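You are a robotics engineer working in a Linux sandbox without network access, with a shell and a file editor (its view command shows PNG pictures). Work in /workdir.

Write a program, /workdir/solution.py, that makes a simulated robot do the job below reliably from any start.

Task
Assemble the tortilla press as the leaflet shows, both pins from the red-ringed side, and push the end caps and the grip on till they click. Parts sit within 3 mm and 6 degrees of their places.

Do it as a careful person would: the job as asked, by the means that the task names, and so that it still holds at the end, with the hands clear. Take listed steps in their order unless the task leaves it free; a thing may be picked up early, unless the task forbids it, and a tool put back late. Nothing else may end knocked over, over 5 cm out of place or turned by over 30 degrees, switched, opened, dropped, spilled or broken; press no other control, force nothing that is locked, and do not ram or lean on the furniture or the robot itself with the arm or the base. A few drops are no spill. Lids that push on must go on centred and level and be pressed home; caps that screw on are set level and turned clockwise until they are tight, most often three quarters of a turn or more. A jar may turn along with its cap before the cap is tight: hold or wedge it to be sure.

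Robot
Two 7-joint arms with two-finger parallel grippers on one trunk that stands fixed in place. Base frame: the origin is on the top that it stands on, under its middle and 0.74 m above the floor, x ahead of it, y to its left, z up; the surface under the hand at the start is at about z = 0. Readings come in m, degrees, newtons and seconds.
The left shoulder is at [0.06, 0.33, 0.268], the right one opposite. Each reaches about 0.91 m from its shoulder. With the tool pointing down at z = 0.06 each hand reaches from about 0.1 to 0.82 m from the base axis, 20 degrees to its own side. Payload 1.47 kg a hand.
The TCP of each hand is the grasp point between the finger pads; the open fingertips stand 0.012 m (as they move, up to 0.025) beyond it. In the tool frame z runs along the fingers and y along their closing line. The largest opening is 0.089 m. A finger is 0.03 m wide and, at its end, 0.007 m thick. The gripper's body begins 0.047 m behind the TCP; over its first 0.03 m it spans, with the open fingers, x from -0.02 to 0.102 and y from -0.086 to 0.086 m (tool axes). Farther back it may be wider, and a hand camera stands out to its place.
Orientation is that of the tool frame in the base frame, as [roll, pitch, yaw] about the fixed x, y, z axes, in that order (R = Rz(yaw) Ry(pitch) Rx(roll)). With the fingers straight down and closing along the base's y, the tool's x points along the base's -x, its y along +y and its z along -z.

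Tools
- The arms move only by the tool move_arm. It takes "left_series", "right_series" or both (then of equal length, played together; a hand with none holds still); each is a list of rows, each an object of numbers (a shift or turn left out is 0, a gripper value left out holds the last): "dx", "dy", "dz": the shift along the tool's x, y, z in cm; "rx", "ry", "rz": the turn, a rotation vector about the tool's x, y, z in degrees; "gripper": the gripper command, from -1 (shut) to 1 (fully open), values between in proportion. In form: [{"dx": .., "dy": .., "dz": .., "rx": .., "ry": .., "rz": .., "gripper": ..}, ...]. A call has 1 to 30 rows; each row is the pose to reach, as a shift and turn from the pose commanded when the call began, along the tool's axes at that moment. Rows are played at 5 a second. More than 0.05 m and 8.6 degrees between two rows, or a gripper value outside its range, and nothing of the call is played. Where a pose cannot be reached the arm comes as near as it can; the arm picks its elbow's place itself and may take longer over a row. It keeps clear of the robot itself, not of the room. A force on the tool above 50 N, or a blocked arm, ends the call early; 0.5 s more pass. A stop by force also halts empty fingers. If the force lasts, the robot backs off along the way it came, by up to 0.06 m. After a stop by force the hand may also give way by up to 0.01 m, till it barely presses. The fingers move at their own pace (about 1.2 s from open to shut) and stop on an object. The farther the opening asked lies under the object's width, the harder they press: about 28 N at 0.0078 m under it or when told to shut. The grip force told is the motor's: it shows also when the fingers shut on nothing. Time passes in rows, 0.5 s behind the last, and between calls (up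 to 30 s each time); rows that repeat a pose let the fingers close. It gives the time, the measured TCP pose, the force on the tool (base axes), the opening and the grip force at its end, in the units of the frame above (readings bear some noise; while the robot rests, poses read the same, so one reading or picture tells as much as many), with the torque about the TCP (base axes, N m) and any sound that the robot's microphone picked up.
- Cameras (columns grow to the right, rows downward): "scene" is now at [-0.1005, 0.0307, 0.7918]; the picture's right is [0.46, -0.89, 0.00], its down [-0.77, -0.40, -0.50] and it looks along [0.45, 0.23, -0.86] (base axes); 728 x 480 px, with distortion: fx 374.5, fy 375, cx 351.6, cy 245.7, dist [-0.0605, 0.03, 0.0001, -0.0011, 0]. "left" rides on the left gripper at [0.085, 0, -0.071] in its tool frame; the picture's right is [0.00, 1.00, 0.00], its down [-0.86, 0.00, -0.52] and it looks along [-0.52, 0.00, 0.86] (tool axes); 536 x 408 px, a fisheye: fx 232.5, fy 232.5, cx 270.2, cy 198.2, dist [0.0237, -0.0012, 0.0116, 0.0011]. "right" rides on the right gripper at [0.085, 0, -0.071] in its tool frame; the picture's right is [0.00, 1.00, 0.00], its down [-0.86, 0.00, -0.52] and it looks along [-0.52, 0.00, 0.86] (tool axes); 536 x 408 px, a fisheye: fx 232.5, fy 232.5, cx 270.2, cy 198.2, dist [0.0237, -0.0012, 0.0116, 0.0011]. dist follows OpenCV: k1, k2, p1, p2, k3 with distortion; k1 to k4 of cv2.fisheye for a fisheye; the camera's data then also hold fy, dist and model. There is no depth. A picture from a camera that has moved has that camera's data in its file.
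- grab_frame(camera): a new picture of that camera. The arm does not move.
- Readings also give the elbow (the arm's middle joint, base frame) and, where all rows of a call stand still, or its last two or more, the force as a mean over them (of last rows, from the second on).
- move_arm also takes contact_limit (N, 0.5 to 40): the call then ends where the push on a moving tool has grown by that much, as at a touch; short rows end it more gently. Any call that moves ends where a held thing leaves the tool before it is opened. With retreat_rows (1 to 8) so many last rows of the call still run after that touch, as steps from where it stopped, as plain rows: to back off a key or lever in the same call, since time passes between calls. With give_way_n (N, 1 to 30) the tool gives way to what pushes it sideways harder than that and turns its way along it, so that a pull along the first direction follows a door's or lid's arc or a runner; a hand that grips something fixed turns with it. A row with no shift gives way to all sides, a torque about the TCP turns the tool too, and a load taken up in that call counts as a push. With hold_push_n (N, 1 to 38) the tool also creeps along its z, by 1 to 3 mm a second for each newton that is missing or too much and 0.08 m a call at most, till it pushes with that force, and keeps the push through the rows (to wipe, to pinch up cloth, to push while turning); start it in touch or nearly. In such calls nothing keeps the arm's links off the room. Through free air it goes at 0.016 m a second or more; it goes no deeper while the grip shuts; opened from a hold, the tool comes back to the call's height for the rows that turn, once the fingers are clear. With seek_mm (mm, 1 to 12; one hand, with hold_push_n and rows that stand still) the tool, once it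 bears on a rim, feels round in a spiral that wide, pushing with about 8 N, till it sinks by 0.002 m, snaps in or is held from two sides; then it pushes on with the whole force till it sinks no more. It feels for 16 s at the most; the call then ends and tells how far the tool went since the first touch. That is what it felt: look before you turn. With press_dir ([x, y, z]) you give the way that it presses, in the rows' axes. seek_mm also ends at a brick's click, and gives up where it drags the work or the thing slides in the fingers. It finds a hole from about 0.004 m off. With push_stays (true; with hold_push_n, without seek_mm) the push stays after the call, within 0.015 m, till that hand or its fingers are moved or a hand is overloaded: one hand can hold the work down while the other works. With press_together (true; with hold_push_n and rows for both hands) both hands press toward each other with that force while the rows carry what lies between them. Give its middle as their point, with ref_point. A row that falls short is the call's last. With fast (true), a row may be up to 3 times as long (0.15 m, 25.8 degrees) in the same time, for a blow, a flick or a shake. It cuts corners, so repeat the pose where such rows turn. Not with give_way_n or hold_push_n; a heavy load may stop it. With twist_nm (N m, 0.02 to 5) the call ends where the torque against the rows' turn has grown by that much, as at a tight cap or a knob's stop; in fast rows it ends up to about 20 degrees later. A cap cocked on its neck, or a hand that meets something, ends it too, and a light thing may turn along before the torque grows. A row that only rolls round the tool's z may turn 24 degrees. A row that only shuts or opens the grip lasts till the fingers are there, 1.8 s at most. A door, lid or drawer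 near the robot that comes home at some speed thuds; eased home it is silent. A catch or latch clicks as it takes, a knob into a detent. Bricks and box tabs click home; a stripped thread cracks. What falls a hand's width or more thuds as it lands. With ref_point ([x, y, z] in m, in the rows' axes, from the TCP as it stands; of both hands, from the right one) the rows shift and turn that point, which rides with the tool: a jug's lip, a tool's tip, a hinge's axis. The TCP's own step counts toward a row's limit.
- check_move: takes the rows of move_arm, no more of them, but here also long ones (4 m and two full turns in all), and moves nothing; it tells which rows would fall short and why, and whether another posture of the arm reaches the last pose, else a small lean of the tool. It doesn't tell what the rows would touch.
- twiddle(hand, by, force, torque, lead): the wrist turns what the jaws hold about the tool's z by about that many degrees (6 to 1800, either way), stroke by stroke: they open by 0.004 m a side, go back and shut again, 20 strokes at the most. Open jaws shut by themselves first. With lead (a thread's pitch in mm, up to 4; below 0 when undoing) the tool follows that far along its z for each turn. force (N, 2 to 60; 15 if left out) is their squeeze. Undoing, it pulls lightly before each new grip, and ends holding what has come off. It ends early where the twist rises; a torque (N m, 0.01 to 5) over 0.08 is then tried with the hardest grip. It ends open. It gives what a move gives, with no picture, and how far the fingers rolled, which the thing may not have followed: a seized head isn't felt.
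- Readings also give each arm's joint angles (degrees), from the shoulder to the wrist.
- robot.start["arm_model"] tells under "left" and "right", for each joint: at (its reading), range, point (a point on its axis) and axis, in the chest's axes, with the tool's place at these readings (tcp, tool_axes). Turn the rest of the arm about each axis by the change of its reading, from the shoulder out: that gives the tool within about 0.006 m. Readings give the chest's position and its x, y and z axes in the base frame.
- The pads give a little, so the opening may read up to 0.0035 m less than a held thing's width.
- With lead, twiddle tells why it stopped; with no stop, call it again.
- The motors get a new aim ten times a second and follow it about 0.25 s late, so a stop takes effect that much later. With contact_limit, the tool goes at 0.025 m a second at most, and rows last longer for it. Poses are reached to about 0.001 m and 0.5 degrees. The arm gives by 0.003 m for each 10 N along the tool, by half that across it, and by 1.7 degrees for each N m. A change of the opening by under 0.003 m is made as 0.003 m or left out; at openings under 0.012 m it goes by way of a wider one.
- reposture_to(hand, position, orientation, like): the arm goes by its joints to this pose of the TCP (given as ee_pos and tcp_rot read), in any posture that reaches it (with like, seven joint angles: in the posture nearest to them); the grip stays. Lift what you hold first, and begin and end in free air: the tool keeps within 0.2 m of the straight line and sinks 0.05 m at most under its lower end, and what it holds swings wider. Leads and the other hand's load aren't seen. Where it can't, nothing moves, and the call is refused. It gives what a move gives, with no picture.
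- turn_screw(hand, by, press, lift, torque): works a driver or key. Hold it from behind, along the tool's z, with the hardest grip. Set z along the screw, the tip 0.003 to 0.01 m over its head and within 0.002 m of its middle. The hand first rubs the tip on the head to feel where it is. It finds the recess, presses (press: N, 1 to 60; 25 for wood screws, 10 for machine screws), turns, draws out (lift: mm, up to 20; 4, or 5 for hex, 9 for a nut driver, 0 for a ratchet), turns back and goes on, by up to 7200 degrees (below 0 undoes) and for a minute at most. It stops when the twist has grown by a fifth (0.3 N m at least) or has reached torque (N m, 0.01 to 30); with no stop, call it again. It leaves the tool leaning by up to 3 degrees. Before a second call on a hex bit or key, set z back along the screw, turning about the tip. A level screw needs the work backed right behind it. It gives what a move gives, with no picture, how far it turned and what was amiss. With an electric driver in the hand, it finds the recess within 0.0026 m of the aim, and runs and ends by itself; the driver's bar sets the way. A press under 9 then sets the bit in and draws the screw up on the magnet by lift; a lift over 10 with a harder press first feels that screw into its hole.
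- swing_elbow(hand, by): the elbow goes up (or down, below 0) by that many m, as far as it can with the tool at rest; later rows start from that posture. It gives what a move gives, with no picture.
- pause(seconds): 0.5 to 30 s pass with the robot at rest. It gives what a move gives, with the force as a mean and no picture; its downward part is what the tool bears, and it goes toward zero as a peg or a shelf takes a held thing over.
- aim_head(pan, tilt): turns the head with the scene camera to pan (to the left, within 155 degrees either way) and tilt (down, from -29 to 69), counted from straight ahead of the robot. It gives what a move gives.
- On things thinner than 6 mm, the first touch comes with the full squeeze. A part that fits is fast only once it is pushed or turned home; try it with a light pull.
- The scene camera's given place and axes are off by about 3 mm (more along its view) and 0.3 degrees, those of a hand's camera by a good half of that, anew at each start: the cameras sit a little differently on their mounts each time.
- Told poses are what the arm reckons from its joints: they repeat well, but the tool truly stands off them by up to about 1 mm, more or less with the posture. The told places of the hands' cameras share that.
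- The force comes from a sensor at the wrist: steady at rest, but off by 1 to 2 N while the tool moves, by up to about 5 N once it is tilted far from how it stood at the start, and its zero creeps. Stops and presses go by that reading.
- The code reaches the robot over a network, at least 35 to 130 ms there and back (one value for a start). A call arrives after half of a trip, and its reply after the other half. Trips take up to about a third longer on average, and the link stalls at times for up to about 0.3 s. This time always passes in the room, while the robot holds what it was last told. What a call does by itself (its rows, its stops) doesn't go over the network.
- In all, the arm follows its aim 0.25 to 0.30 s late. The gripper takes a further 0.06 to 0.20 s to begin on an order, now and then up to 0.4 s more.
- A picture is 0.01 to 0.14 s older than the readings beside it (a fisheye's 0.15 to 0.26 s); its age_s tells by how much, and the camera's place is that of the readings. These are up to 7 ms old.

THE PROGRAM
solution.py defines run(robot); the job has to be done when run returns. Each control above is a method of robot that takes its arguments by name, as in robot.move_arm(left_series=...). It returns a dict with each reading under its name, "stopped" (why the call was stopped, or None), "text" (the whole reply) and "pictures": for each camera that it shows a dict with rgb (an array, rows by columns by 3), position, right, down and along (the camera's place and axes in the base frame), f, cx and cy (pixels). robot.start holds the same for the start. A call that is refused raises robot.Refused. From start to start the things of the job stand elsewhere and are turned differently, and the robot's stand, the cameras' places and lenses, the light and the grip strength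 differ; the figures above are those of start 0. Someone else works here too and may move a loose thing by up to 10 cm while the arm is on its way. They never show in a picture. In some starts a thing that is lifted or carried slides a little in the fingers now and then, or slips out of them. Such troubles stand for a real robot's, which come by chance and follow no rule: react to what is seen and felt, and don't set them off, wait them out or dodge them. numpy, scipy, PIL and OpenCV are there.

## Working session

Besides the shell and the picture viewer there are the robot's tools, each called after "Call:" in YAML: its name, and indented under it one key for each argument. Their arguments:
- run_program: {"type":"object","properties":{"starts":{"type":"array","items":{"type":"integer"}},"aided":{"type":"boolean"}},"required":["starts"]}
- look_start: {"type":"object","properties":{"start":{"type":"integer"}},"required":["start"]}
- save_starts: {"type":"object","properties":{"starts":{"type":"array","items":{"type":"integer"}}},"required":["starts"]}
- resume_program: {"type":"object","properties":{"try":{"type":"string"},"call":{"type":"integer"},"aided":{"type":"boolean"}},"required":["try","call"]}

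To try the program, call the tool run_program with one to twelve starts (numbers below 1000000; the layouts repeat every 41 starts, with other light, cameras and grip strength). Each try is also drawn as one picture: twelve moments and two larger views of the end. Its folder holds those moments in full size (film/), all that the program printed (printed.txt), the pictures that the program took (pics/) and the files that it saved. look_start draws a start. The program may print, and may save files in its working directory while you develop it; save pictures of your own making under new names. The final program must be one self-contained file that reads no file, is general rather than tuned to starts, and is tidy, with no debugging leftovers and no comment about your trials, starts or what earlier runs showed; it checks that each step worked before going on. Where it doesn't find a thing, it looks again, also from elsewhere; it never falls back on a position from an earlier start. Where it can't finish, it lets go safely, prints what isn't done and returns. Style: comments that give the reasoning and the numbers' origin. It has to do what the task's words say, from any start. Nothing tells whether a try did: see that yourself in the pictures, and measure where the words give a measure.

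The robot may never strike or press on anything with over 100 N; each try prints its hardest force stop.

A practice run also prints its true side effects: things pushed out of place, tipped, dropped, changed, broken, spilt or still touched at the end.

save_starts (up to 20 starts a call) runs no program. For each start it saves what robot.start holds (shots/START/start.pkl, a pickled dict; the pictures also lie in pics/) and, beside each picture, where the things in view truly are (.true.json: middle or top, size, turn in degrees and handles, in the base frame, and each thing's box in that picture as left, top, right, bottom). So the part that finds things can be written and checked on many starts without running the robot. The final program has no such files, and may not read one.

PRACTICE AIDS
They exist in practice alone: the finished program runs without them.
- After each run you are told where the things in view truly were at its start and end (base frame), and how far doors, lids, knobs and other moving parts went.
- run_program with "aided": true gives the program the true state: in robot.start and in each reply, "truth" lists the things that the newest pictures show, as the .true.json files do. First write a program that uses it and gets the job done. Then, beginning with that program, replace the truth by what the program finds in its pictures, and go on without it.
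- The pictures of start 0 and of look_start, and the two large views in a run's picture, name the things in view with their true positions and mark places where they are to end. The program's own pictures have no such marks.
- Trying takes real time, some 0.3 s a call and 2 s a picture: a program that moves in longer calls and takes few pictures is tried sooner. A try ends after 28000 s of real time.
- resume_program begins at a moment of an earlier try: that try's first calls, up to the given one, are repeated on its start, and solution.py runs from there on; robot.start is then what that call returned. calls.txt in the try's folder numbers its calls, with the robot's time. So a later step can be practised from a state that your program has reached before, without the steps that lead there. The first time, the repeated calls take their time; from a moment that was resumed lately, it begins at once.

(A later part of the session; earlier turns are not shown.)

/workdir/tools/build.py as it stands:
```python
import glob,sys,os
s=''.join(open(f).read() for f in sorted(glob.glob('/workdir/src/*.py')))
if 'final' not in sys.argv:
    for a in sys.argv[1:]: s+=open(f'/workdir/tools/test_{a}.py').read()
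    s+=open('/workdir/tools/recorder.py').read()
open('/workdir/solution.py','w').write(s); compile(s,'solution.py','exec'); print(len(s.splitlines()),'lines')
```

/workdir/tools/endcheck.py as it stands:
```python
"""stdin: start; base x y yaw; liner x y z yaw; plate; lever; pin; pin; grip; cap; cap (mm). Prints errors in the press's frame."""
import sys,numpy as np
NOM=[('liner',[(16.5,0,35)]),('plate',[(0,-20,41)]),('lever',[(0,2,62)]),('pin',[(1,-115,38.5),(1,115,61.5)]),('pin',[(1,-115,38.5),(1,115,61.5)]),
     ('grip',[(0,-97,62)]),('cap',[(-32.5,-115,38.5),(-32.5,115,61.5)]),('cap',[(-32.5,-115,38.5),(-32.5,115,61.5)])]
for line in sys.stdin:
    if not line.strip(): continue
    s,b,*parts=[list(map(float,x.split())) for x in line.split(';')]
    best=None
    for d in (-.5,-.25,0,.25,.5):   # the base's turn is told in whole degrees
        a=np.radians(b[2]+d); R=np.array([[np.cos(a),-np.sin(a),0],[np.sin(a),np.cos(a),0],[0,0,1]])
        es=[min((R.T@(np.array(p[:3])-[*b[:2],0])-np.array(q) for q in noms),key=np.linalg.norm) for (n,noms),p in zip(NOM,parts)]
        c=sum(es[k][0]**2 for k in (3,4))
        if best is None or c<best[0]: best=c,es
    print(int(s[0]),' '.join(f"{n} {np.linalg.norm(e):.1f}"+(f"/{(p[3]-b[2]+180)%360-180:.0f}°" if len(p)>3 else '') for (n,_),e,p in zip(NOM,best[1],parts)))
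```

View /tmp/show.png

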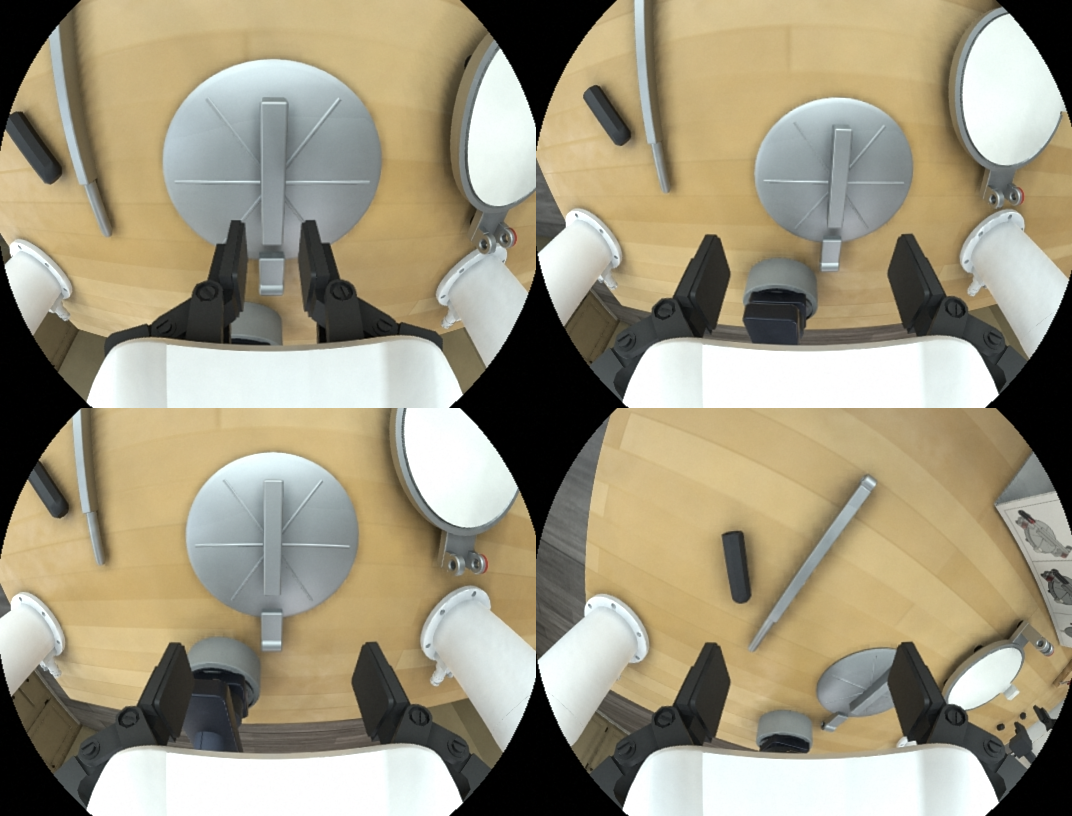

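Call:
run_program:
  starts: [298,299,300,301,302,303,304,305,306,307,308,309]
  aided: false

```text
start 298: the program ran to its end; ended at 443 s after 268 calls; force stops 0; side effects: none; picture: runs/040_start298/film.png
truly, at the start (base frame, m): tortilla press base middle [0.285, 0.25, 0.036], turned -90.0 degrees; press liner middle [0.303, 0.054, 0.011], turned 174.0 degrees; pressing plate middle [0.323, 0.455, 0.013], turned 89.0 degrees; press lever middle [0.222, 0.586, 0.008], turned -84.0 degrees; press pin middle [0.388, -0.133, 0.02], turned -3.0 degrees; press pin middle [0.447, -0.136, 0.02], turned 177.0 degrees; lever grip middle [0.197, 0.661, 0.011], turned -95.0 degrees; end cap middle [0.21, -0.09, 0.01], turned -64.0 degrees; end cap middle [0.114, -0.063, 0.01], turned -69.0 degrees; pin rest middle [0.418, -0.128, 0.011], turned -93.0 degrees; leaflet middle [0.556, 0.321, 0.133], turned -94.0 degrees
truly, at the end (base frame, m): tortilla press base middle [0.291, 0.134, 0.036], turned -77.0 degrees; press liner middle [0.294, 0.119, 0.035], turned -77.0 degrees; pressing plate middle [0.27, 0.131, 0.041], turned -77.0 degrees; press lever middle [0.292, 0.134, 0.062], turned -77.0 degrees; press pin middle [0.179, 0.108, 0.039], turned 12.0 degrees; press pin middle [0.403, 0.159, 0.061], turned -167.0 degrees; lever grip middle [0.195, 0.112, 0.062], turned -77.0 degrees; end cap middle [0.171, 0.141, 0.039], turned -95.0 degrees; end cap middle [0.396, 0.192, 0.061], turned -167.0 degrees; leaflet middle [0.556, 0.321, 0.133], turned -94.0 degrees; pin rest middle [0.418, -0.128, 0.011], turned -93.0 degrees
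truly, parts that move: stove front left knob turns from 180 (shut) to 0 (open) degrees: 180 at the start, 180 to 180 on the way, 180 at the end
Done: the press is assembled.

start 299: the program ran to its end; ended at 573 s after 335 calls; force stops 0; side effects: none; picture: runs/040_start299/film.png
truly, at the start (base frame, m): tortilla press base middle [0.31, -0.214, 0.036], turned -91.0 degrees; press liner middle [0.326, -0.413, 0.011], turned -178.0 degrees; pressing plate middle [0.208, 0.007, 0.013], turned 180.0 degrees; press lever middle [0.448, 0.115, 0.008], turned -104.0 degrees; press pin middle [0.329, -0.596, 0.02], turned -25.0 degrees; press pin middle [0.383, -0.62, 0.02], turned 156.0 degrees; lever grip middle [0.215, 0.174, 0.011], turned -87.0 degrees; end cap middle [0.131, -0.414, 0.01], turned -81.0 degrees; end cap middle [0.245, -0.538, 0.01], turned -75.0 degrees; stove front left knob middle [0.136, -0.935, 0.117], turned to 180.0 degrees (shut 180.0, open 0.0); leaflet middle [0.561, -0.291, 0.133], turned -93.0 degrees; pin rest middle [0.359, -0.602, 0.011], turned -114.0 degrees
truly, at the end (base frame, m): tortilla press base middle [0.317, -0.139, 0.036], turned -120.0 degrees; press liner middle [0.308, -0.154, 0.035], turned -119.0 degrees; pressing plate middle [0.299, -0.129, 0.041], turned -120.0 degrees; press lever middle [0.318, -0.14, 0.062], turned -120.0 degrees; press pin middle [0.416, -0.198, 0.062], turned -31.0 degrees; press pin middle [0.216, -0.083, 0.039], turned 150.0 degrees; lever grip middle [0.232, -0.092, 0.062], turned -120.0 degrees; end cap middle [0.233, -0.054, 0.039], turned 150.0 degrees; end cap middle [0.433, -0.169, 0.062], turned 154.0 degrees; leaflet middle [0.561, -0.291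, 0.133], turned -93.0 degrees
truly, parts that move: stove front left knob turns from 180 (shut) to 0 (open) degrees: 180 at the start, 180 to 180 on the way, 180 at the end
Mishap: the cap doesn't sit in the fingers as it should
Mishap: the cap doesn't sit in the fingers as it should
Done: the press is assembled.

start 300: the program ran to its end; ended at 503 s after 311 calls; force stops 0; side effects: none; picture: runs/040_start300/film.png
truly, at the start (base frame, m): tortilla press base middle [0.265, 0.237, 0.036], turned -88.0 degrees; press liner middle [0.289, 0.04, 0.011], turned -180.0 degrees; pressing plate middle [0.269, 0.479, 0.013], turned -92.0 degrees; press lever middle [0.16, 0.608, 0.008], turned -93.0 degrees; press pin middle [0.35, -0.151, 0.02], turned 18.0 degrees; press pin middle [0.406, -0.133, 0.02], turned -162.0 degrees; lever grip middle [0.355, 0.61, 0.011], turned -98.0 degrees; end cap middle [0.196, -0.089, 0.01], turned -69.0 degrees; end cap middle [0.088, -0.088, 0.01], turned -123.0 degrees; pin rest middle [0.376, -0.136, 0.011], turned -72.0 degrees; leaflet middle [0.549, 0.261, 0.133], turned -93.0 degrees
truly, at the end (base frame, m): tortilla press base middle [0.267, 0.164, 0.036], turned -61.0 degrees; press liner middle [0.275, 0.15, 0.035], turned -61.0 degrees; pressing plate middle [0.25, 0.153, 0.041], turned -61.0 degrees; press lever middle [0.268, 0.163, 0.062], turned -60.0 degrees; press pin middle [0.368, 0.218, 0.062], turned 28.0 degrees; press pin middle [0.167, 0.107, 0.039], turned -151.0 degrees; lever grip middle [0.182, 0.114, 0.062], turned -60.0 degrees; end cap middle [0.151, 0.136, 0.039], turned -151.0 degrees; end cap middle [0.352, 0.248, 0.062], turned -144.0 degrees; pin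 rest middle [0.375, -0.136, 0.011], turned -72.0 degrees; leaflet middle [0.549, 0.261, 0.133], turned -93.0 degrees
truly, parts that move: stove front left knob turns from 180 (shut) to 0 (open) degrees: 180 at the start, 180 to 180 on the way, 180 at the end
Mishap: the fingers met something on their way down to the liner
Done: the press is assembled.

start 301: the program ran to its end; ended at 414 s after 257 calls; force stops 0; side effects: none; picture: runs/040_start301/film.png
truly, at the start (base frame, m): tortilla press base middle [0.315, -0.271, 0.036], turned -90.0 degrees; press liner middle [0.386, -0.465, 0.011], turned 178.0 degrees; pressing plate middle [0.211, -0.06, 0.013], turned -76.0 degrees; press lever middle [0.385, 0.106, 0.008], turned -97.0 degrees; press pin middle [0.437, -0.648, 0.02], turned 11.0 degrees; press pin middle [0.494, -0.636, 0.02], turned -169.0 degrees; lever grip middle [0.491, 0.168, 0.011], turned -105.0 degrees; end cap middle [0.189, -0.508, 0.01], turned -62.0 degrees; end cap middle [0.329, -0.595, 0.01], turned -125.0 degrees; leaflet middle [0.641, -0.259, 0.133], turned -100.0 degrees; pin rest middle [0.464, -0.636, 0.011], turned -79.0 degrees
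truly, at the end (base frame, m): tortilla press base middle [0.357, -0.126, 0.036], turned -83.0 degrees; press liner middle [0.359, -0.144, 0.035], turned -82.0 degrees; pressing plate middle [0.337, -0.13, 0.041], turned -84.0 degrees; press lever middle [0.359, -0.126, 0.062], turned -83.0 degrees; press pin middle [0.243, -0.142, 0.039], turned 7.0 degrees; press pin middle [0.472, -0.115, 0.062], turned -172.0 degrees; lever grip middle [0.261, -0.138, 0.062], turned -83.0 degrees; end cap middle [0.239, -0.109, 0.039], turned 7.0 degrees; end cap middle [0.468, -0.081, 0.062], turned -170.0 degrees; leaflet middle [0.641, -0.259, 0.133], turned -100.0 degrees
truly, parts that move: stove front left knob turns from 180 (shut) to 0 (open) degrees: 180 at the start, 180 to 180 on the way, 180 at the end
Done: the press is assembled.

start 302: the program ran to its end; ended at 385 s after 251 calls; force stops 0; side effects: none; picture: runs/040_start302/film.png
truly, at the start (base frame, m): tortilla press base middle [0.391, -0.154, 0.036], turned -82.0 degrees; press liner middle [0.389, -0.36, 0.011], turned -180.0 degrees; pressing plate middle [0.439, 0.071, 0.013], turned 0.0 degrees; press lever middle [0.407, 0.217, 0.008], turned -94.0 degrees; press pin middle [0.5, -0.523, 0.02], turned -5.0 degrees; press pin middle [0.559, -0.528, 0.02], turned 175.0 degrees; lever grip middle [0.357, 0.298, 0.011], turned -65.0 degrees; end cap middle [0.259, -0.376, 0.01], turned -96.0 degrees; end cap middle [0.217, -0.52, 0.01], turned -95.0 degrees; pin rest middle [0.53, -0.519, 0.011], turned -95.0 degrees; leaflet middle [0.661, -0.228, 0.133], turned -86.0 degrees
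truly, at the end (base frame, m): tortilla press base middle [0.392, -0.154, 0.036], turned -82.0 degrees; press liner middle [0.395, -0.169, 0.035], turned -82.0 degrees; pressing plate middle [0.372, -0.157, 0.041], turned -83.0 degrees; press lever middle [0.394, -0.153, 0.062], turned -82.0 degrees; press pin middle [0.506, -0.139, 0.062], turned 6.0 degrees; press pin middle [0.278, -0.171, 0.038], turned -172.0 degrees; lever grip middle [0.296, -0.167, 0.062], turned -82.0 degrees; end cap middle [0.502, -0.105, 0.062], turned -166.0 degrees; end cap middle [0.273, -0.137, 0.038], turned -172.0 degrees; leaflet middle [0.661, -0.228, 0.133], turned -86.0 degrees
truly, parts that move: stove front left knob turns from 180 (shut) to 0 (open) degrees: 180 at the start, 180 to 180 on the way, 180 at the end
Done: the press is assembled.

start 303: the program ran to its end; ended at 478 s after 295 calls; force stops 0; side effects: none; picture: runs/040_start303/film.png
truly, at the start (base frame, m): tortilla press base middle [0.385, 0.039, 0.036], turned 88.0 degrees; press liner middle [0.433, -0.161, 0.011], turned -180.0 degrees; pressing plate middle [0.368, 0.243, 0.013], turned -87.0 degrees; press lever middle [0.345, 0.405, 0.008], turned -92.0 degrees; press pin middle [0.437, -0.339, 0.02], turned -24.0 degrees; press pin middle [0.491, -0.363, 0.02], turned 156.0 degrees; lever grip middle [0.491, 0.496, 0.011], turned -66.0 degrees; end cap middle [0.205, -0.235, 0.01], turned -71.0 degrees; end cap middle [0.254, -0.232, 0.01], turned -105.0 degrees; leaflet middle [0.662, -0.048, 0.133], turned -94.0 degrees; pin rest middle [0.467, -0.345, 0.011], turned -114.0 degrees
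truly, at the end (base frame, m): tortilla press base middle [0.384, 0.038, 0.036], turned 88.0 degrees; press liner middle [0.385, 0.054, 0.035], turned 88.0 degrees; pressing plate middle [0.404, 0.038, 0.041], turned 88.0 degrees; press lever middle [0.382, 0.038, 0.062], turned 88.0 degrees; press pin middle [0.269, 0.043, 0.062], turned 178.0 degrees; press pin middle [0.499, 0.036, 0.038], turned -2.0 degrees; lever grip middle [0.481, 0.035, 0.062], turned 88.0 degrees; end cap middle [0.498, 0.003, 0.038], turned -2.0 degrees; end cap middle [0.267, 0.009, 0.062], turned 1.0 degrees; leaflet middle [0.662, -0.048, 0.133], turned -94.0 degrees; pin rest middle [0.467, -0.346, 0.011], turned -114.0 degrees
truly, parts that move: stove front left knob turns from 180 (shut) to 0 (open) degrees: 180 at the start, 180 to 180 on the way, 180 at the end
Done: the press is assembled.

start 304: the program ran to its end; ended at 524 s after 329 calls; force stops 0; side effects: none; picture: runs/040_start304/film.png
truly, at the start (base frame, m): tortilla press base middle [0.354, -0.136, 0.036], turned -43.0 degrees; press liner middle [0.479, -0.301, 0.011], turned -124.0 degrees; pressing plate middle [0.207, 0.014, 0.013], turned 138.0 degrees; press lever middle [0.153, 0.142, 0.008], turned -40.0 degrees; press pin middle [0.683, -0.379, 0.02], turned 27.0 degrees; press pin middle [0.735, -0.352, 0.02], turned -153.0 degrees; lever grip middle [0.039, 0.141, 0.011], turned -31.0 degrees; end cap middle [0.529, -0.456, 0.01], turned -27.0 degrees; end cap middle [0.599, -0.494, 0.01], turned -41.0 degrees; leaflet middle [0.602, 0.034, 0.133], turned -48.0 degrees; pin rest middle [0.706, -0.359, 0.011], turned -63.0 degrees
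truly, at the end (base frame, m): tortilla press base middle [0.357, -0.133, 0.036], turned -43.0 degrees; press liner middle [0.368, -0.144, 0.035], turned -43.0 degrees; pressing plate middle [0.343, -0.148, 0.041], turned -43.0 degrees; press lever middle [0.358, -0.132, 0.062], turned -43.0 degrees; press pin middle [0.279, -0.218, 0.038], turned 47.0 degrees; press pin middle [0.436, -0.05, 0.061], turned -133.0 degrees; lever grip middle [0.29, -0.205, 0.062], turned -43.0 degrees; end cap middle [0.412, -0.027, 0.061], turned -133.0 degrees; end cap middle [0.255, -0.195, 0.038], turned -133.0 degrees; leaflet middle [0.602, 0.034, 0.133], turned -48.0 degrees; pin rest middle [0.705, -0.36, 0.011], turned -63.0 degrees
Mishap: the lever slipped out of the fingers
Done: the press is assembled.

start 305: the program ran to its end; ended at 512 s after 311 calls; force stops 0; side effects: none; picture: runs/040_start305/film.png
truly, at the start (base frame, m): tortilla press base middle [0.305, 0.262, 0.036], turned -103.0 degrees; press liner middle [0.293, 0.036, 0.011], turned 180.0 degrees; pressing plate middle [0.356, 0.485, 0.013], turned 88.0 degrees; press lever middle [0.333, 0.609, 0.008], turned -89.0 degrees; press pin middle [0.391, -0.106, 0.02], turned 11.0 degrees; press pin middle [0.449, -0.095, 0.02], turned -169.0 degrees; lever grip middle [0.293, 0.679, 0.011], turned -98.0 degrees; end cap middle [0.096, -0.079, 0.01], turned -98.0 degrees; end cap middle [0.214, -0.141, 0.01], turned -87.0 degrees; pin rest middle [0.419, -0.095, 0.011], turned -79.0 degrees; leaflet middle [0.584, 0.25, 0.133], turned -90.0 degrees
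truly, at the end (base frame, m): tortilla press base middle [0.31, 0.145, 0.036], turned -75.0 degrees; press liner middle [0.313, 0.13, 0.035], turned -75.0 degrees; pressing plate middle [0.29, 0.139, 0.041], turned -75.0 degrees; press lever middle [0.31, 0.145, 0.062], turned -75.0 degrees; press pin middle [0.199, 0.114, 0.038], turned 15.0 degrees; press pin middle [0.421, 0.173, 0.062], turned -162.0 degrees; lever grip middle [0.215, 0.119, 0.062], turned -75.0 degrees; end cap middle [0.412, 0.205, 0.062], turned 2.0 degrees; end cap middle [0.19, 0.146, 0.038], turned -165.0 degrees; leaflet middle [0.584, 0.25, 0.133], turned -90.0 degrees; pin rest middle [0.419, -0.094, 0.011], turned -80.0 degrees
truly, parts that move: stove front left knob turns from 180 (shut) to 0 (open) degrees: 180 at the start, 180 to 180 on the way, 180 at the end
Mishap: the liner slipped out of the fingers
Done: the press is assembled.

start 306: the program ran to its end; ended at 491 s after 284 calls; force stops 0; side effects: none; picture: runs/040_start306/film.png
truly, at the start (base frame, m): tortilla press base middle [0.311, 0.24, 0.036], turned -85.0 degrees; press liner middle [0.289, 0.04, 0.011], turned -180.0 degrees; pressing plate middle [0.272, 0.46, 0.013], turned 77.0 degrees; press lever middle [0.372, 0.598, 0.008], turned -95.0 degrees; press pin middle [0.429, -0.106, 0.02], turned -31.0 degrees; press pin middle [0.48, -0.137, 0.02], turned 149.0 degrees; lever grip middle [0.394, 0.673, 0.011], turned -112.0 degrees; end cap middle [0.151, -0.099, 0.01], turned -69.0 degrees; end cap middle [0.135, -0.017, 0.01], turned -109.0 degrees; pin rest middle [0.458, -0.116, 0.011], turned -121.0 degrees; leaflet middle [0.573, 0.287, 0.133], turned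 -89.0 degrees
truly, at the end (base frame, m): tortilla press base middle [0.316, 0.203, 0.036], turned -56.0 degrees; press liner middle [0.324, 0.19, 0.035], turned -56.0 degrees; pressing plate middle [0.298, 0.192, 0.041], turned -56.0 degrees; press lever middle [0.316, 0.203, 0.062], turned -56.0 degrees; press pin middle [0.412, 0.266, 0.062], turned 33.0 degrees; press pin middle [0.221, 0.138, 0.039], turned -145.0 degrees; lever grip middle [0.234, 0.148, 0.062], turned -56.0 degrees; end cap middle [0.202, 0.166, 0.039], turned 33.0 degrees; end cap middle [0.393, 0.294, 0.062], turned 28.0 degrees; pin rest middle [0.458, -0.116, 0.011], turned -121.0 degrees; leaflet middle [0.573, 0.287, 0.133], turned -89.0 degrees
truly, parts that move: stove front left knob turns from 180 (shut) to 0 (open) degrees: 180 at the start, 180 to 180 on the way, 180 at the end
Done: the press is assembled.

start 307: the program ran to its end; ended at 628 s after 351 calls; force stops 0; side effects: none; picture: runs/040_start307/film.png
truly, at the start (base frame, m): tortilla press base middle [0.252, -0.21, 0.036], turned -95.0 degrees; press liner middle [0.255, -0.415, 0.011], turned 176.0 degrees; pressing plate middle [0.218, 0.011, 0.013], turned -2.0 degrees; press lever middle [0.253, 0.154, 0.008], turned -96.0 degrees; press pin middle [0.378, -0.571, 0.02], turned 6.0 degrees; press pin middle [0.436, -0.564, 0.02], turned -173.0 degrees; lever grip middle [0.306, 0.213, 0.011], turned -91.0 degrees; end cap middle [0.228, -0.566, 0.01], turned -55.0 degrees; end cap middle [0.288, -0.595, 0.01], turned -122.0 degrees; leaflet middle [0.496, -0.116, 0.133], turned -90.0 degrees; stove front left knob middle [0.036, -0.935, 0.117], turned to 180.0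 degrees (shut 180.0, open 0.0)
truly, at the end (base frame, m): tortilla press base middle [0.256, 0.0, 0.036], turned -5.0 degrees; press liner middle [0.272, -0.003, 0.035], turned -6.0 degrees; pressing plate middle [0.254, -0.02, 0.041], turned -5.0 degrees; press lever middle [0.257, 0.001, 0.062], turned -5.0 degrees; press pin middle [0.247, -0.115, 0.038], turned 85.0 degrees; press pin middle [0.269, 0.114, 0.061], turned -95.0 degrees; lever grip middle [0.248, -0.098, 0.062], turned -5.0 degrees; end cap middle [0.235, 0.117, 0.062], turned -95.0 degrees; end cap middle [0.214, -0.112, 0.038], turned -95.0 degrees; leaflet middle [0.496, -0.116, 0.133], turned -90.0 degrees
truly, parts that move: stove front left knob turns from 180 (shut) to 0 (open) degrees: 180 at the start, 180 to 180 on the way, 180 at the end
Mishap: the liner didn't stay on the press
Mishap: no hand can take the lever to its place
Mishap: no hand can take the lever to its place
Mishap: no hand can take the lever to its place
Mishap: no hand can take the lever to its place
Mishap: no hand can take the lever to its place
Mishap: no hand can take the lever to its place
Done: the press is assembled.

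start 308: the program ran to its end; ended at 535 s after 335 calls; force stops 0; side effects: none; picture: runs/040_start308/film.png
truly, at the start (base frame, m): tortilla press base middle [0.373, -0.151, 0.036], turned -43.0 degrees; press liner middle [0.529, -0.263, 0.011], turned -135.0 degrees; pressing plate middle [0.249, 0.041, 0.013], turned 47.0 degrees; press lever middle [0.169, 0.19, 0.008], turned -50.0 degrees; press pin middle [0.682, -0.343, 0.02], turned 42.0 degrees; press pin middle [0.725, -0.303, 0.02], turned -137.0 degrees; lever grip middle [0.032, 0.156, 0.011], turned -15.0 degrees; end cap middle [0.384, -0.387, 0.01], turned -76.0 degrees; end cap middle [0.528, -0.485, 0.01], turned -32.0 degrees; leaflet middle [0.64, -0.007, 0.133], turned -49.0 degrees
truly, at the end (base frame, m): tortilla press base middle [0.375, -0.148, 0.036], turned -44.0 degrees; press liner middle [0.388, -0.159, 0.035], turned -44.0 degrees; pressing plate middle [0.361, -0.163, 0.041], turned -44.0 degrees; press lever middle [0.376, -0.148, 0.062], turned -43.0 degrees; press pin middle [0.456, -0.066, 0.061], turned 46.0 degrees; press pin middle [0.297, -0.232, 0.038], turned -134.0 degrees; lever grip middle [0.309, -0.22, 0.062], turned -43.0 degrees; end cap middle [0.431, -0.043, 0.061], turned -134.0 degrees; end cap middle [0.272, -0.209, 0.038], turned -134.0 degrees; leaflet middle [0.64, -0.007, 0.133], turned -49.0 degrees; pin rest middle [0.7, -0.318, 0.011], turned -48.0 degrees
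Mishap: the left elbow came too near the wall
Done: the press is assembled.

start 309: the program ran to its end; ended at 416 s after 259 calls; force stops 0; side effects: none; picture: runs/040_start309/film.png
truly, at the start (base frame, m): tortilla press base middle [0.44, -0.161, 0.036], turned -90.0 degrees; press liner middle [0.426, -0.364, 0.011], turned -177.0 degrees; pressing plate middle [0.431, 0.05, 0.013], turned -99.0 degrees; press lever middle [0.317, 0.195, 0.008], turned -90.0 degrees; press pin middle [0.408, -0.541, 0.02], turned 22.0 degrees; press pin middle [0.463, -0.519, 0.02], turned -158.0 degrees; lever grip middle [0.318, 0.274, 0.011], turned -77.0 degrees; end cap middle [0.295, -0.383, 0.01], turned -113.0 degrees; end cap middle [0.278, -0.453, 0.01], turned -114.0 degrees; stove front left knob middle [0.186, -0.885, 0.117], turned to 180.0 degrees (shut 180.0, open 0.0); pin rest middle [0.433, -0.524, 0.011], turned -68.0 degrees; leaflet middle [0.684, -0.15, 0.133], turned -90.0 degrees
truly, at the end (base frame, m): tortilla press base middle [0.445, -0.161, 0.036], turned -89.0 degrees; press liner middle [0.445, -0.177, 0.035], turned -89.0 degrees; pressing plate middle [0.425, -0.161, 0.041], turned -89.0 degrees; press lever middle [0.446, -0.16, 0.062], turned -90.0 degrees; press pin middle [0.56, -0.161, 0.061], turned 1.0 degrees; press pin middle [0.33, -0.163, 0.038], turned -179.0 degrees; lever grip middle [0.347, -0.161, 0.062], turned -90.0 degrees; end cap middle [0.329, -0.13, 0.038], turned 178.0 degrees; end cap middle [0.559, -0.128, 0.061], turned -179.0 degrees; leaflet middle [0.684, -0.15, 0.133], turned -90.0 degrees; pin rest middle [0.433, -0.523, 0.011], turned -68.0 degrees
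truly, parts that move: stove front left knob turns from 180 (shut) to 0 (open) degrees: 180 at the start, 180 to 180 on the way, 180 at the end
Done: the press is assembled.
```

```bash
cd /workdir && grep -c "development only" solution.py; cmp solution.py runs/040_start307/solution.py && echo same && cp solution.py exp/final_v1.py; python3 tools/endcheck.py <<'EOF'
298; 291 134 -77; 294 119 35 -77; 270 131 41 -77; 292 134 62 -77; 179 108 39; 403 159 61; 195 112 62 -77; 171 141 39; 396 192 61
299; 317 -139 -120; 308 -154 35 -119; 299 -129 41 -120; 318 -140 62 -120; 416 -198 62; 216 -83 39; 232 -92 62 -120; 233 -54 39; 433 -169 62
300; 267 164 -61; 275 150 35 -61; 250 153 41 -61; 268 163 62 -60; 368 218 62; 167 107 39; 182 114 62 -60; 151 136 39; 352 248 62
301; 357 -126 -83; 359 -144 35 -82; 337 -130 41 -84; 359 -126 62 -83; 243 -142 39; 472 -115 62; 261 -138 62 -83; 239 -109 39; 468 -81 62
302; 392 -154 -82; 395 -169 35 -82; 372 -157 41 -83; 394 -153 62 -82; 506 -139 62; 278 -171 38; 296 -167 62 -82; 502 -105 62; 273 -137 38
303; 384 38 88; 385 54 35 88; 404 38 41 88; 382 38 62 88; 269 43 62; 499 36 38; 481 35 62 88; 498 3 38; 267 9 62
304; 357 -133 -43; 368 -144 35 -43; 343 -148 41 -43; 358 -132 62 -43; 279 -218 38; 436 -50 61; 290 -205 62 -43; 412 -27 61; 255 -195 38
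305; 310 145 -75; 313 130 35 -75; 290 139 41 -75; 310 145 62 -75; 199 114 38; 421 173 62; 215 119 62 -75; 412 205 62; 190 146 38
306; 316 203 -56; 324 190 35 -56; 298 192 41 -56; 316 203 62 -56; 412 266 62; 221 138 39; 234 148 62 -56; 202 166 39; 393 294 62
307; 256 0 -5; 272 -3 35 -6; 254 -20 41 -5; 257 1 62 -5; 247 -115 38; 269 114 61; 248 -98 62 -5; 235 117 62; 214 -112 38
308; 375 -148 -44; 388 -159 35 -44; 361 -163 41 -44; 376 -148 62 -43; 456 -66 61; 297 -232 38; 309 -220 62 -43; 431 -43 61; 272 -209 38
309; 445 -161 -89; 445 -177 35 -89; 425 -161 41 -89; 446 -160 62 -90; 560 -161 61; 330 -163 38; 347 -161 62 -90; 329 -130 38; 559 -128 61
EOF
```

```text
0
same
298 liner 1.3/0° plate 2.1/0° lever 1.0/0° pin 0.6 pin 0.9 grip 1.5/0° cap 1.1 cap 1.0
299 liner 1.0/1° plate 0.7/0° lever 0.7/0° pin 0.8 pin 1.2 grip 1.8/0° cap 1.0 cap 0.8
300 liner 0.4/0° plate 1.4/0° lever 2.1/1° pin 1.0 pin 0.6 grip 3.0/1° cap 0.9 cap 0.6
301 liner 1.6/1° plate 1.7/-1° lever 0.2/0° pin 1.6 pin 1.7 grip 0.7/0° cap 1.8 cap 1.1
302 liner 1.5/0° plate 0.3/-1° lever 0.7/0° pin 0.5 pin 0.6 grip 0.5/0° cap 1.1 cap 1.1
303 liner 0.7/0° plate 0.6/0° lever 0.1/0° pin 0.7 pin 0.7 grip 0.1/0° cap 1.1 cap 1.2
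304 liner 1.1/0° plate 0.5/0° lever 0.6/0° pin 0.6 pin 0.7 grip 1.4/0° cap 0.7 cap 0.5
305 liner 1.6/0° plate 1.1/0° lever 2.0/0° pin 0.6 pin 1.0 grip 1.6/0° cap 1.4 cap 0.9
306 liner 1.4/0° plate 1.4/0° lever 2.0/0° pin 0.5 pin 0.6 grip 1.7/0° cap 0.6 cap 0.8
307 liner 1.5/-1° plate 0.1/0° lever 1.3/0° pin 1.2 pin 1.2 grip 1.9/0° cap 0.8 cap 1.6
308 liner 1.2/0° plate 0.6/0° lever 1.5/1° pin 1.0 pin 1.0 grip 2.2/1° cap 0.7 cap 0.6
309 liner 0.5/0° plate 0.2/0° lever 1.4/-1° pin 0.5 pin 0.5 grip 1.3/-1° cap 1.0 cap 1.0
```

View /workdir/runs/040_start307/film.png

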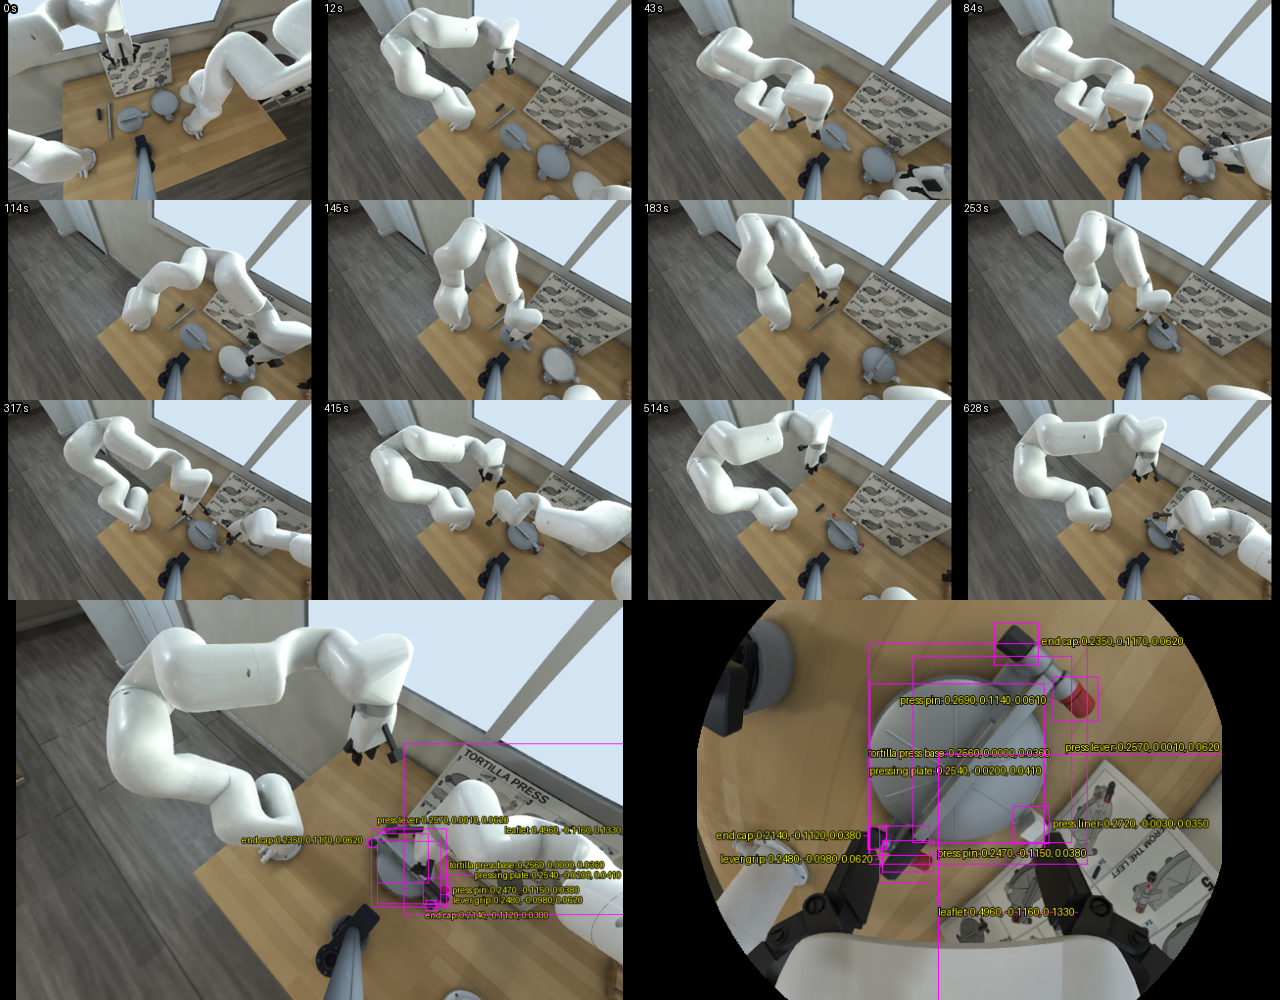

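```bash
cd /workdir && python3 tools/build.py
```

```text
2387 lines
```

Call:
run_program:
  starts: [307,299,300,291]
  aided: true

```text
start 307: the program ran to its end; ended at 507 s after 295 calls; force stops 0; side effects: none; picture: runs/041_start307/film.png
truly, at the start (base frame, m): tortilla press base middle [0.252, -0.21, 0.036], turned -95.0 degrees; press liner middle [0.255, -0.415, 0.011], turned 176.0 degrees; pressing plate middle [0.218, 0.011, 0.013], turned -2.0 degrees; press lever middle [0.253, 0.154, 0.008], turned -96.0 degrees; press pin middle [0.378, -0.571, 0.02], turned 6.0 degrees; press pin middle [0.436, -0.564, 0.02], turned -173.0 degrees; lever grip middle [0.306, 0.213, 0.011], turned -91.0 degrees; end cap middle [0.228, -0.566, 0.01], turned -55.0 degrees; end cap middle [0.288, -0.595, 0.01], turned -122.0 degrees; leaflet middle [0.496, -0.116, 0.133], turned -90.0 degrees; stove front left knob middle [0.036, -0.935, 0.117], turned to 180.0 degrees (shut 180.0, open 0.0)
truly, at the end (base frame, m): tortilla press base middle [0.255, -0.176, 0.036], turned -122.0 degrees; press liner middle [0.245, -0.191, 0.035], turned -122.0 degrees; pressing plate middle [0.238, -0.166, 0.041], turned -122.0 degrees; press lever middle [0.256, -0.177, 0.062], turned -123.0 degrees; press pin middle [0.157, -0.116, 0.038], turned -32.0 degrees; press pin middle [0.352, -0.238, 0.062], turned 148.0 degrees; lever grip middle [0.173, -0.123, 0.062], turned -123.0 degrees; end cap middle [0.37, -0.21, 0.062], turned 148.0 degrees; end cap middle [0.175, -0.087, 0.038], turned 148.0 degrees; leaflet middle [0.496, -0.116, 0.133], turned -90.0 degrees; pin rest middle [0.406, -0.561, 0.011], turned -84.0 degrees
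truly, parts that move: stove front left knob turns from 180 (shut) to 0 (open) degrees: 180 at the start, 180 to 180 on the way, 180 at the end

END calls=295 t=506.5 cpu=55

start 299: the program ran to its end; ended at 493 s after 285 calls; force stops 0; side effects: none; picture: runs/041_start299/film.png
truly, at the start (base frame, m): tortilla press base middle [0.31, -0.214, 0.036], turned -91.0 degrees; press liner middle [0.326, -0.413, 0.011], turned -178.0 degrees; pressing plate middle [0.208, 0.007, 0.013], turned 180.0 degrees; press lever middle [0.448, 0.115, 0.008], turned -104.0 degrees; press pin middle [0.329, -0.596, 0.02], turned -25.0 degrees; press pin middle [0.383, -0.62, 0.02], turned 156.0 degrees; lever grip middle [0.215, 0.174, 0.011], turned -87.0 degrees; end cap middle [0.131, -0.414, 0.01], turned -81.0 degrees; end cap middle [0.245, -0.538, 0.01], turned -75.0 degrees; stove front left knob middle [0.136, -0.935, 0.117], turned to 180.0 degrees (shut 180.0, open 0.0); leaflet middle [0.561, -0.291, 0.133], turned -93.0 degrees; pin rest middle [0.359, -0.602, 0.011], turned -114.0 degrees
truly, at the end (base frame, m): tortilla press base middle [0.315, -0.139, 0.036], turned -119.0 degrees; press liner middle [0.307, -0.154, 0.035], turned -118.0 degrees; pressing plate middle [0.298, -0.128, 0.041], turned -119.0 degrees; press lever middle [0.316, -0.14, 0.062], turned -119.0 degrees; press pin middle [0.415, -0.196, 0.061], turned -29.0 degrees; press pin middle [0.214, -0.084, 0.039], turned 151.0 degrees; lever grip middle [0.23, -0.091, 0.062], turned -119.0 degrees; end cap middle [0.231, -0.054, 0.039], turned -29.0 degrees; end cap middle [0.431, -0.166, 0.061], turned -29.0 degrees; leaflet middle [0.561, -0.291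, 0.133], turned -93.0 degrees
truly, parts that move: stove front left knob turns from 180 (shut) to 0 (open) degrees: 180 at the start, 180 to 180 on the way, 180 at the end

END calls=285 t=492.6 cpu=57

start 300: the program ran to its end; ended at 512 s after 316 calls; force stops 0; side effects: none; picture: runs/041_start300/film.png
truly, at the start (base frame, m): tortilla press base middle [0.265, 0.237, 0.036], turned -88.0 degrees; press liner middle [0.289, 0.04, 0.011], turned -180.0 degrees; pressing plate middle [0.269, 0.479, 0.013], turned -92.0 degrees; press lever middle [0.16, 0.608, 0.008], turned -93.0 degrees; press pin middle [0.35, -0.151, 0.02], turned 18.0 degrees; press pin middle [0.406, -0.133, 0.02], turned -162.0 degrees; lever grip middle [0.355, 0.61, 0.011], turned -98.0 degrees; end cap middle [0.196, -0.089, 0.01], turned -69.0 degrees; end cap middle [0.088, -0.088, 0.01], turned -123.0 degrees; pin rest middle [0.376, -0.136, 0.011], turned -72.0 degrees; leaflet middle [0.549, 0.261, 0.133], turned -93.0 degrees
truly, at the end (base frame, m): tortilla press base middle [0.266, 0.163, 0.036], turned -61.0 degrees; press liner middle [0.273, 0.149, 0.035], turned -61.0 degrees; pressing plate middle [0.247, 0.153, 0.041], turned -61.0 degrees; press lever middle [0.266, 0.163, 0.062], turned -61.0 degrees; press pin middle [0.367, 0.217, 0.062], turned 28.0 degrees; press pin middle [0.165, 0.106, 0.039], turned -150.0 degrees; lever grip middle [0.18, 0.115, 0.062], turned -61.0 degrees; end cap middle [0.149, 0.135, 0.039], turned 27.0 degrees; end cap middle [0.35, 0.247, 0.062], turned -131.0 degrees; leaflet middle [0.549, 0.261, 0.133], turned -93.0 degrees; pin rest middle [0.375, -0.136, 0.011], turned -71.0 degrees
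truly, parts that move: stove front left knob turns from 180 (shut) to 0 (open) degrees: 180 at the start, 180 to 180 on the way, 180 at the end
plate slipped out of fingers x1
END calls=316 t=512.4 cpu=61

start 291: the program ran to its end; ended at 497 s after 311 calls; force stops 0; side effects: none; picture: runs/041_start291/film.png
truly, at the start (base frame, m): tortilla press base middle [0.269, 0.233, 0.036], turned -88.0 degrees; press liner middle [0.289, 0.04, 0.011], turned -180.0 degrees; pressing plate middle [0.235, 0.46, 0.013], turned -79.0 degrees; press lever middle [0.331, 0.606, 0.008], turned -95.0 degrees; press pin middle [0.326, -0.155, 0.02], turned 3.0 degrees; press pin middle [0.384, -0.152, 0.02], turned -177.0 degrees; lever grip middle [0.292, 0.709, 0.011], turned -107.0 degrees; end cap middle [0.294, -0.083, 0.01], turned -111.0 degrees; end cap middle [0.23, -0.15, 0.01], turned -91.0 degrees; leaflet middle [0.555, 0.183, 0.133], turned -88.0 degrees; pin rest middle [0.355, -0.147, 0.011], turned -87.0 degrees
truly, at the end (base frame, m): tortilla press base middle [0.274, 0.158, 0.036], turned -60.0 degrees; press liner middle [0.282, 0.144, 0.035], turned -60.0 degrees; pressing plate middle [0.257, 0.148, 0.041], turned -60.0 degrees; press lever middle [0.275, 0.157, 0.062], turned -59.0 degrees; press pin middle [0.374, 0.214, 0.062], turned 29.0 degrees; press pin middle [0.176, 0.098, 0.038], turned -150.0 degrees; lever grip middle [0.19, 0.107, 0.062], turned -59.0 degrees; end cap middle [0.357, 0.243, 0.062], turned 12.0 degrees; end cap middle [0.159, 0.127, 0.038], turned 30.0 degrees; leaflet middle [0.555, 0.183, 0.133], turned -88.0 degrees; pin rest middle [0.353, -0.147, 0.011], turned -87.0 degrees
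truly, parts that move: stove front left knob turns from 180 (shut) to 0 (open) degrees: 180 at the start, 180 to 180 on the way, 180 at the end
liner slipped out of fingers x1; lever slipped out of fingers x1; grip sticks on lever x1
END calls=311 t=497.3 cpu=54
```

```bash
cd /workdir && export OMP_NUM_THREADS=1 OPENBLAS_NUM_THREADS=1 && python3 tools/score.py 41; for s in 307 299 300 291; do grep askew runs/041_start$s/trace.txt; done; grep -n -B22 -A28 "grip sticks" runs/041_start291/trace.txt | cut -c1-170
```

```text
041_291 liner(-0.4 -0.1 0|0) plate(0.2 0.3 0|0) lever(1.4 -1.6 0|1) grip(2.2 -1.2 0|1) pin 1 pin 2 cap 0 cap 2 
041_299 liner(0.5 0.3 0|1) plate(-1.4 -0.2 0|0) lever(0.4 -0.6 0|0) grip(-0.8 -0.6 0|0) pin 0 pin -0 cap -1 cap -0 
041_300 liner(-0.9 -0.7 0|0) plate(-0.5 -1.5 0|0) lever(0.0 -2.0 0|0) grip(0.3 -1.5 0|0) pin 1 pin -0 cap 0 cap -0 
041_307 liner(1.5 -0.5 0|0) plate(0.5 0.3 0|0) lever(0.3 -0.6 0|-1) grip(-1.5 -0.6 0|-1) pin 0 pin 0 cap 0 cap -1 
   askew plate 0.0 (0.0 0.3 0.0 | 0.0 0.0 -0.1)
   askew grip 0.4 (0.3 0.3 -0.0 | 0.0 0.0 -0.2)
   askew plate 0.3 (-0.0 -0.2 0.0 | 0.0 0.0 -0.9)
   askew grip 1.9 (0.1 1.7 0.0 | 0.0 0.0 -0.4)
   askew grip 2.5 (-1.0 2.0 0.0 | 0.0 0.0 -0.7)
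   askew plate 0.3 (0.1 -0.3 0.0 | 0.0 0.0 -1.2)
   askew grip 0.6 (0.3 -0.7 0.0 | 0.0 0.0 -0.2)
   askew plate 1.8 (-1.6 4.2 0.0 | 0.0 0.0 -0.6)
   askew grip 0.7 (4.7 0.7 0.0 | 0.0 0.0 0.1)
   askew plate 0.8 (-0.7 -0.6 0.0 | 0.0 0.0 -0.4)
   askew plate 0.1 (-0.0 -1.0 0.0 | 0.0 0.0 -0.3)
   askew grip 2.2 (-1.1 -1.7 0.0 | 0.0 0.0 0.7)
   askew grip 2.2 (-2.2 -1.7 0.0 | 0.0 0.0 0.7)
   askew plate 0.1 (-0.1 -0.6 0.0 | 0.0 0.0 0.0)
   askew grip 0.5 (-0.5 -0.6 0.0 | 0.0 0.0 -0.1)
   askew plate 0.4 (-0.7 0.1 0.0 | 0.0 0.0 0.8)
   askew grip 0.4 (1.3 -0.2 -0.0 | 0.0 0.0 0.2)
187-   #265 t=427.2 l lim=5 F=[0.2, -0.1, -0.6] w=0.0228 
188-   #270 track base True 0.88/0.88/0.54 n=150 d=(-0.9 0.6 -0.1 | 0.0 0.0 0.0)
189-   #271 t=440.4 r lim=6 F=[-0.1, 0.0, 0.2] w=0.036 
190-   #274 track grip held True 0.96/0.96/0.98 n=74 d=(-0.0 0.0 -0.2 | -0.0 0.2 0.0)
191-   #274 track base True 0.83/0.83/0.83 n=179 d=(0.8 -0.5 0.2 | 0.0 0.0 -0.1)
192-   #274 track lever True 0.43/0.43/0.45 n=73 d=(0.3 -0.1 0.0 | 0.0 0.0 -0.1)
193-   #275 t=444.7 l lim=5 F=[0.0, -0.2, -0.4] w=0.0228 
194-   #276 t=446.2 l lim=8 F=[0.1, -0.2, -0.4] w=0.0228 TOUCH
195-   short by 60.0
196-   #277 t=447.4 l lim=10 F=[0.2, -0.3, -0.3] w=0.0228 
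197-   #278 track grip held True 0.96/0.96/0.97 n=75 d=(0.0 -0.0 -0.2 | 0.0 0.2 0.0)
198-   #278 track base True 0.83/0.83/0.83 n=181 d=(-0.0 0.9 0.2 | 0.0 0.0 0.0)
199-   #278 track lever True 0.37/0.57/0.59 n=71 d=(-0.9 0.2 0.0 | 0.0 0.0 0.7)
200-   #279 t=449.2 l lim=5 F=[0.1, -0.1, -0.6] w=0.0228 
201-   #280 track grip held True 0.97/0.97/0.97 n=74 d=(0.0 -0.0 -0.2 | 0.0 0.2 -0.0)
202-   #280 track base True 0.82/0.82/0.82 n=179 d=(0.1 -0.0 0.1 | 0.0 0.0 -0.1)
203-   #280 track lever True 0.47/0.47/0.48 n=74 d=(0.1 0.0 0.0 | 0.0 0.0 -0.0)
204-   #281 t=451.0 l lim=5 F=[0.1, -0.4, -0.5] w=0.0228 
205-   #282 t=453.0 l lim=8 F=[0.3, -0.1, -0.1] w=0.0228 
206-   short by 43.9
207-   #283 t=454.3 l lim=10 F=[0.3, -0.1, -0.6] w=0.0228 TOUCH
208-   short by 41.7
209:Mishap: the grip sticks on the lever
210-#283 t=454.3 recover 
211-   #284 t=456.5 l lim=10 F=[0.2, -0.1, -0.4] w=0.0228 
212-#287 t=460.3 present left
213-   #289 track grip held True 1.00/1.00/1.00 n=74 d=(0.1 -0.0 -0.0 | -0.0 0.1 -0.0)
214-   #289 track base True 0.86/0.86/0.86 n=164 d=(-0.2 0.5 0.1 | 0.0 0.0 -0.1)
215-   #289 track lever True 0.67/0.67/0.68 n=91 d=(-0.6 -0.4 0.0 | 0.0 0.0 0.2)
216-   #290 t=465.1 l lim=5 F=[0.1, -0.2, -0.4] w=0.0228 
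217-   #291 track grip held True 0.96/0.96/0.99 n=75 d=(0.1 -0.0 0.1 | -0.0 0.1 -0.0)
218-   #291 track base True 0.83/0.83/0.83 n=181 d=(0.1 -0.6 0.2 | 0.0 0.0 0.0)
219-   #291 track lever True 0.54/0.55/0.55 n=78 d=(0.0 -0.1 0.0 | 0.0 0.0 -0.0)
220-   #292 t=467.1 l lim=5 F=[0.1, 0.0, -0.2] w=0.0228 
221-   #294 track base True 0.88/0.88/0.56 n=150 d=(-1.2 0.6 -0.1 | 0.0 0.0 0.1)
222-   #295 t=471.6 r lim=6 F=[-0.4, 0.0, 0.2] w=0.0351 
223-   #298 track grip held True 0.98/0.98/0.99 n=74 d=(0.0 -0.0 -0.1 | -0.0 0.1 -0.0)
224-   #298 track base True 0.85/0.85/0.85 n=175 d=(1.2 -0.5 0.2 | 0.0 0.0 -0.1)
225-   #298 track lever True 0.50/0.51/0.50 n=78 d=(0.0 -0.1 0.0 | 0.0 0.0 0.0)
226-   #299 t=475.9 l lim=5 F=[0.2, -0.2, -0.4] w=0.0228 
227-   #300 t=477.9 l lim=8 F=[0.0, -0.6, 1.5] w=0.0228 
228-   short by 45.0
229-   #301 t=480.9 l lim=10 F=[0.1, -0.1, 0.1] w=0.0228 
230-   short by 5.2
231-   #302 t=482.7 l lim=28 F=[-17.8, -10.7, -0.3] w=0.0228 heard=snap
232-   short by -5.7
233-#307 t=490.1 true_up 
234-   #311 track base True 0.67/0.67/0.73 n=231 d=(-0.9 5.0 -0.1 | 0.0 0.0 -0.9)
235-   #311 track plate True 0.70/0.70/0.71 n=226 d=(0.1 0.1 0.0 | 0.0 0.0 0.6)
236-   askew plate 0.4 (-0.7 0.1 0.0 | 0.0 0.0 0.8)
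237-   #311 track grip True 0.91/0.91/0.91 n=46 d=(1.3 -0.2 0.0 | 0.0 0.0 0.2)
```

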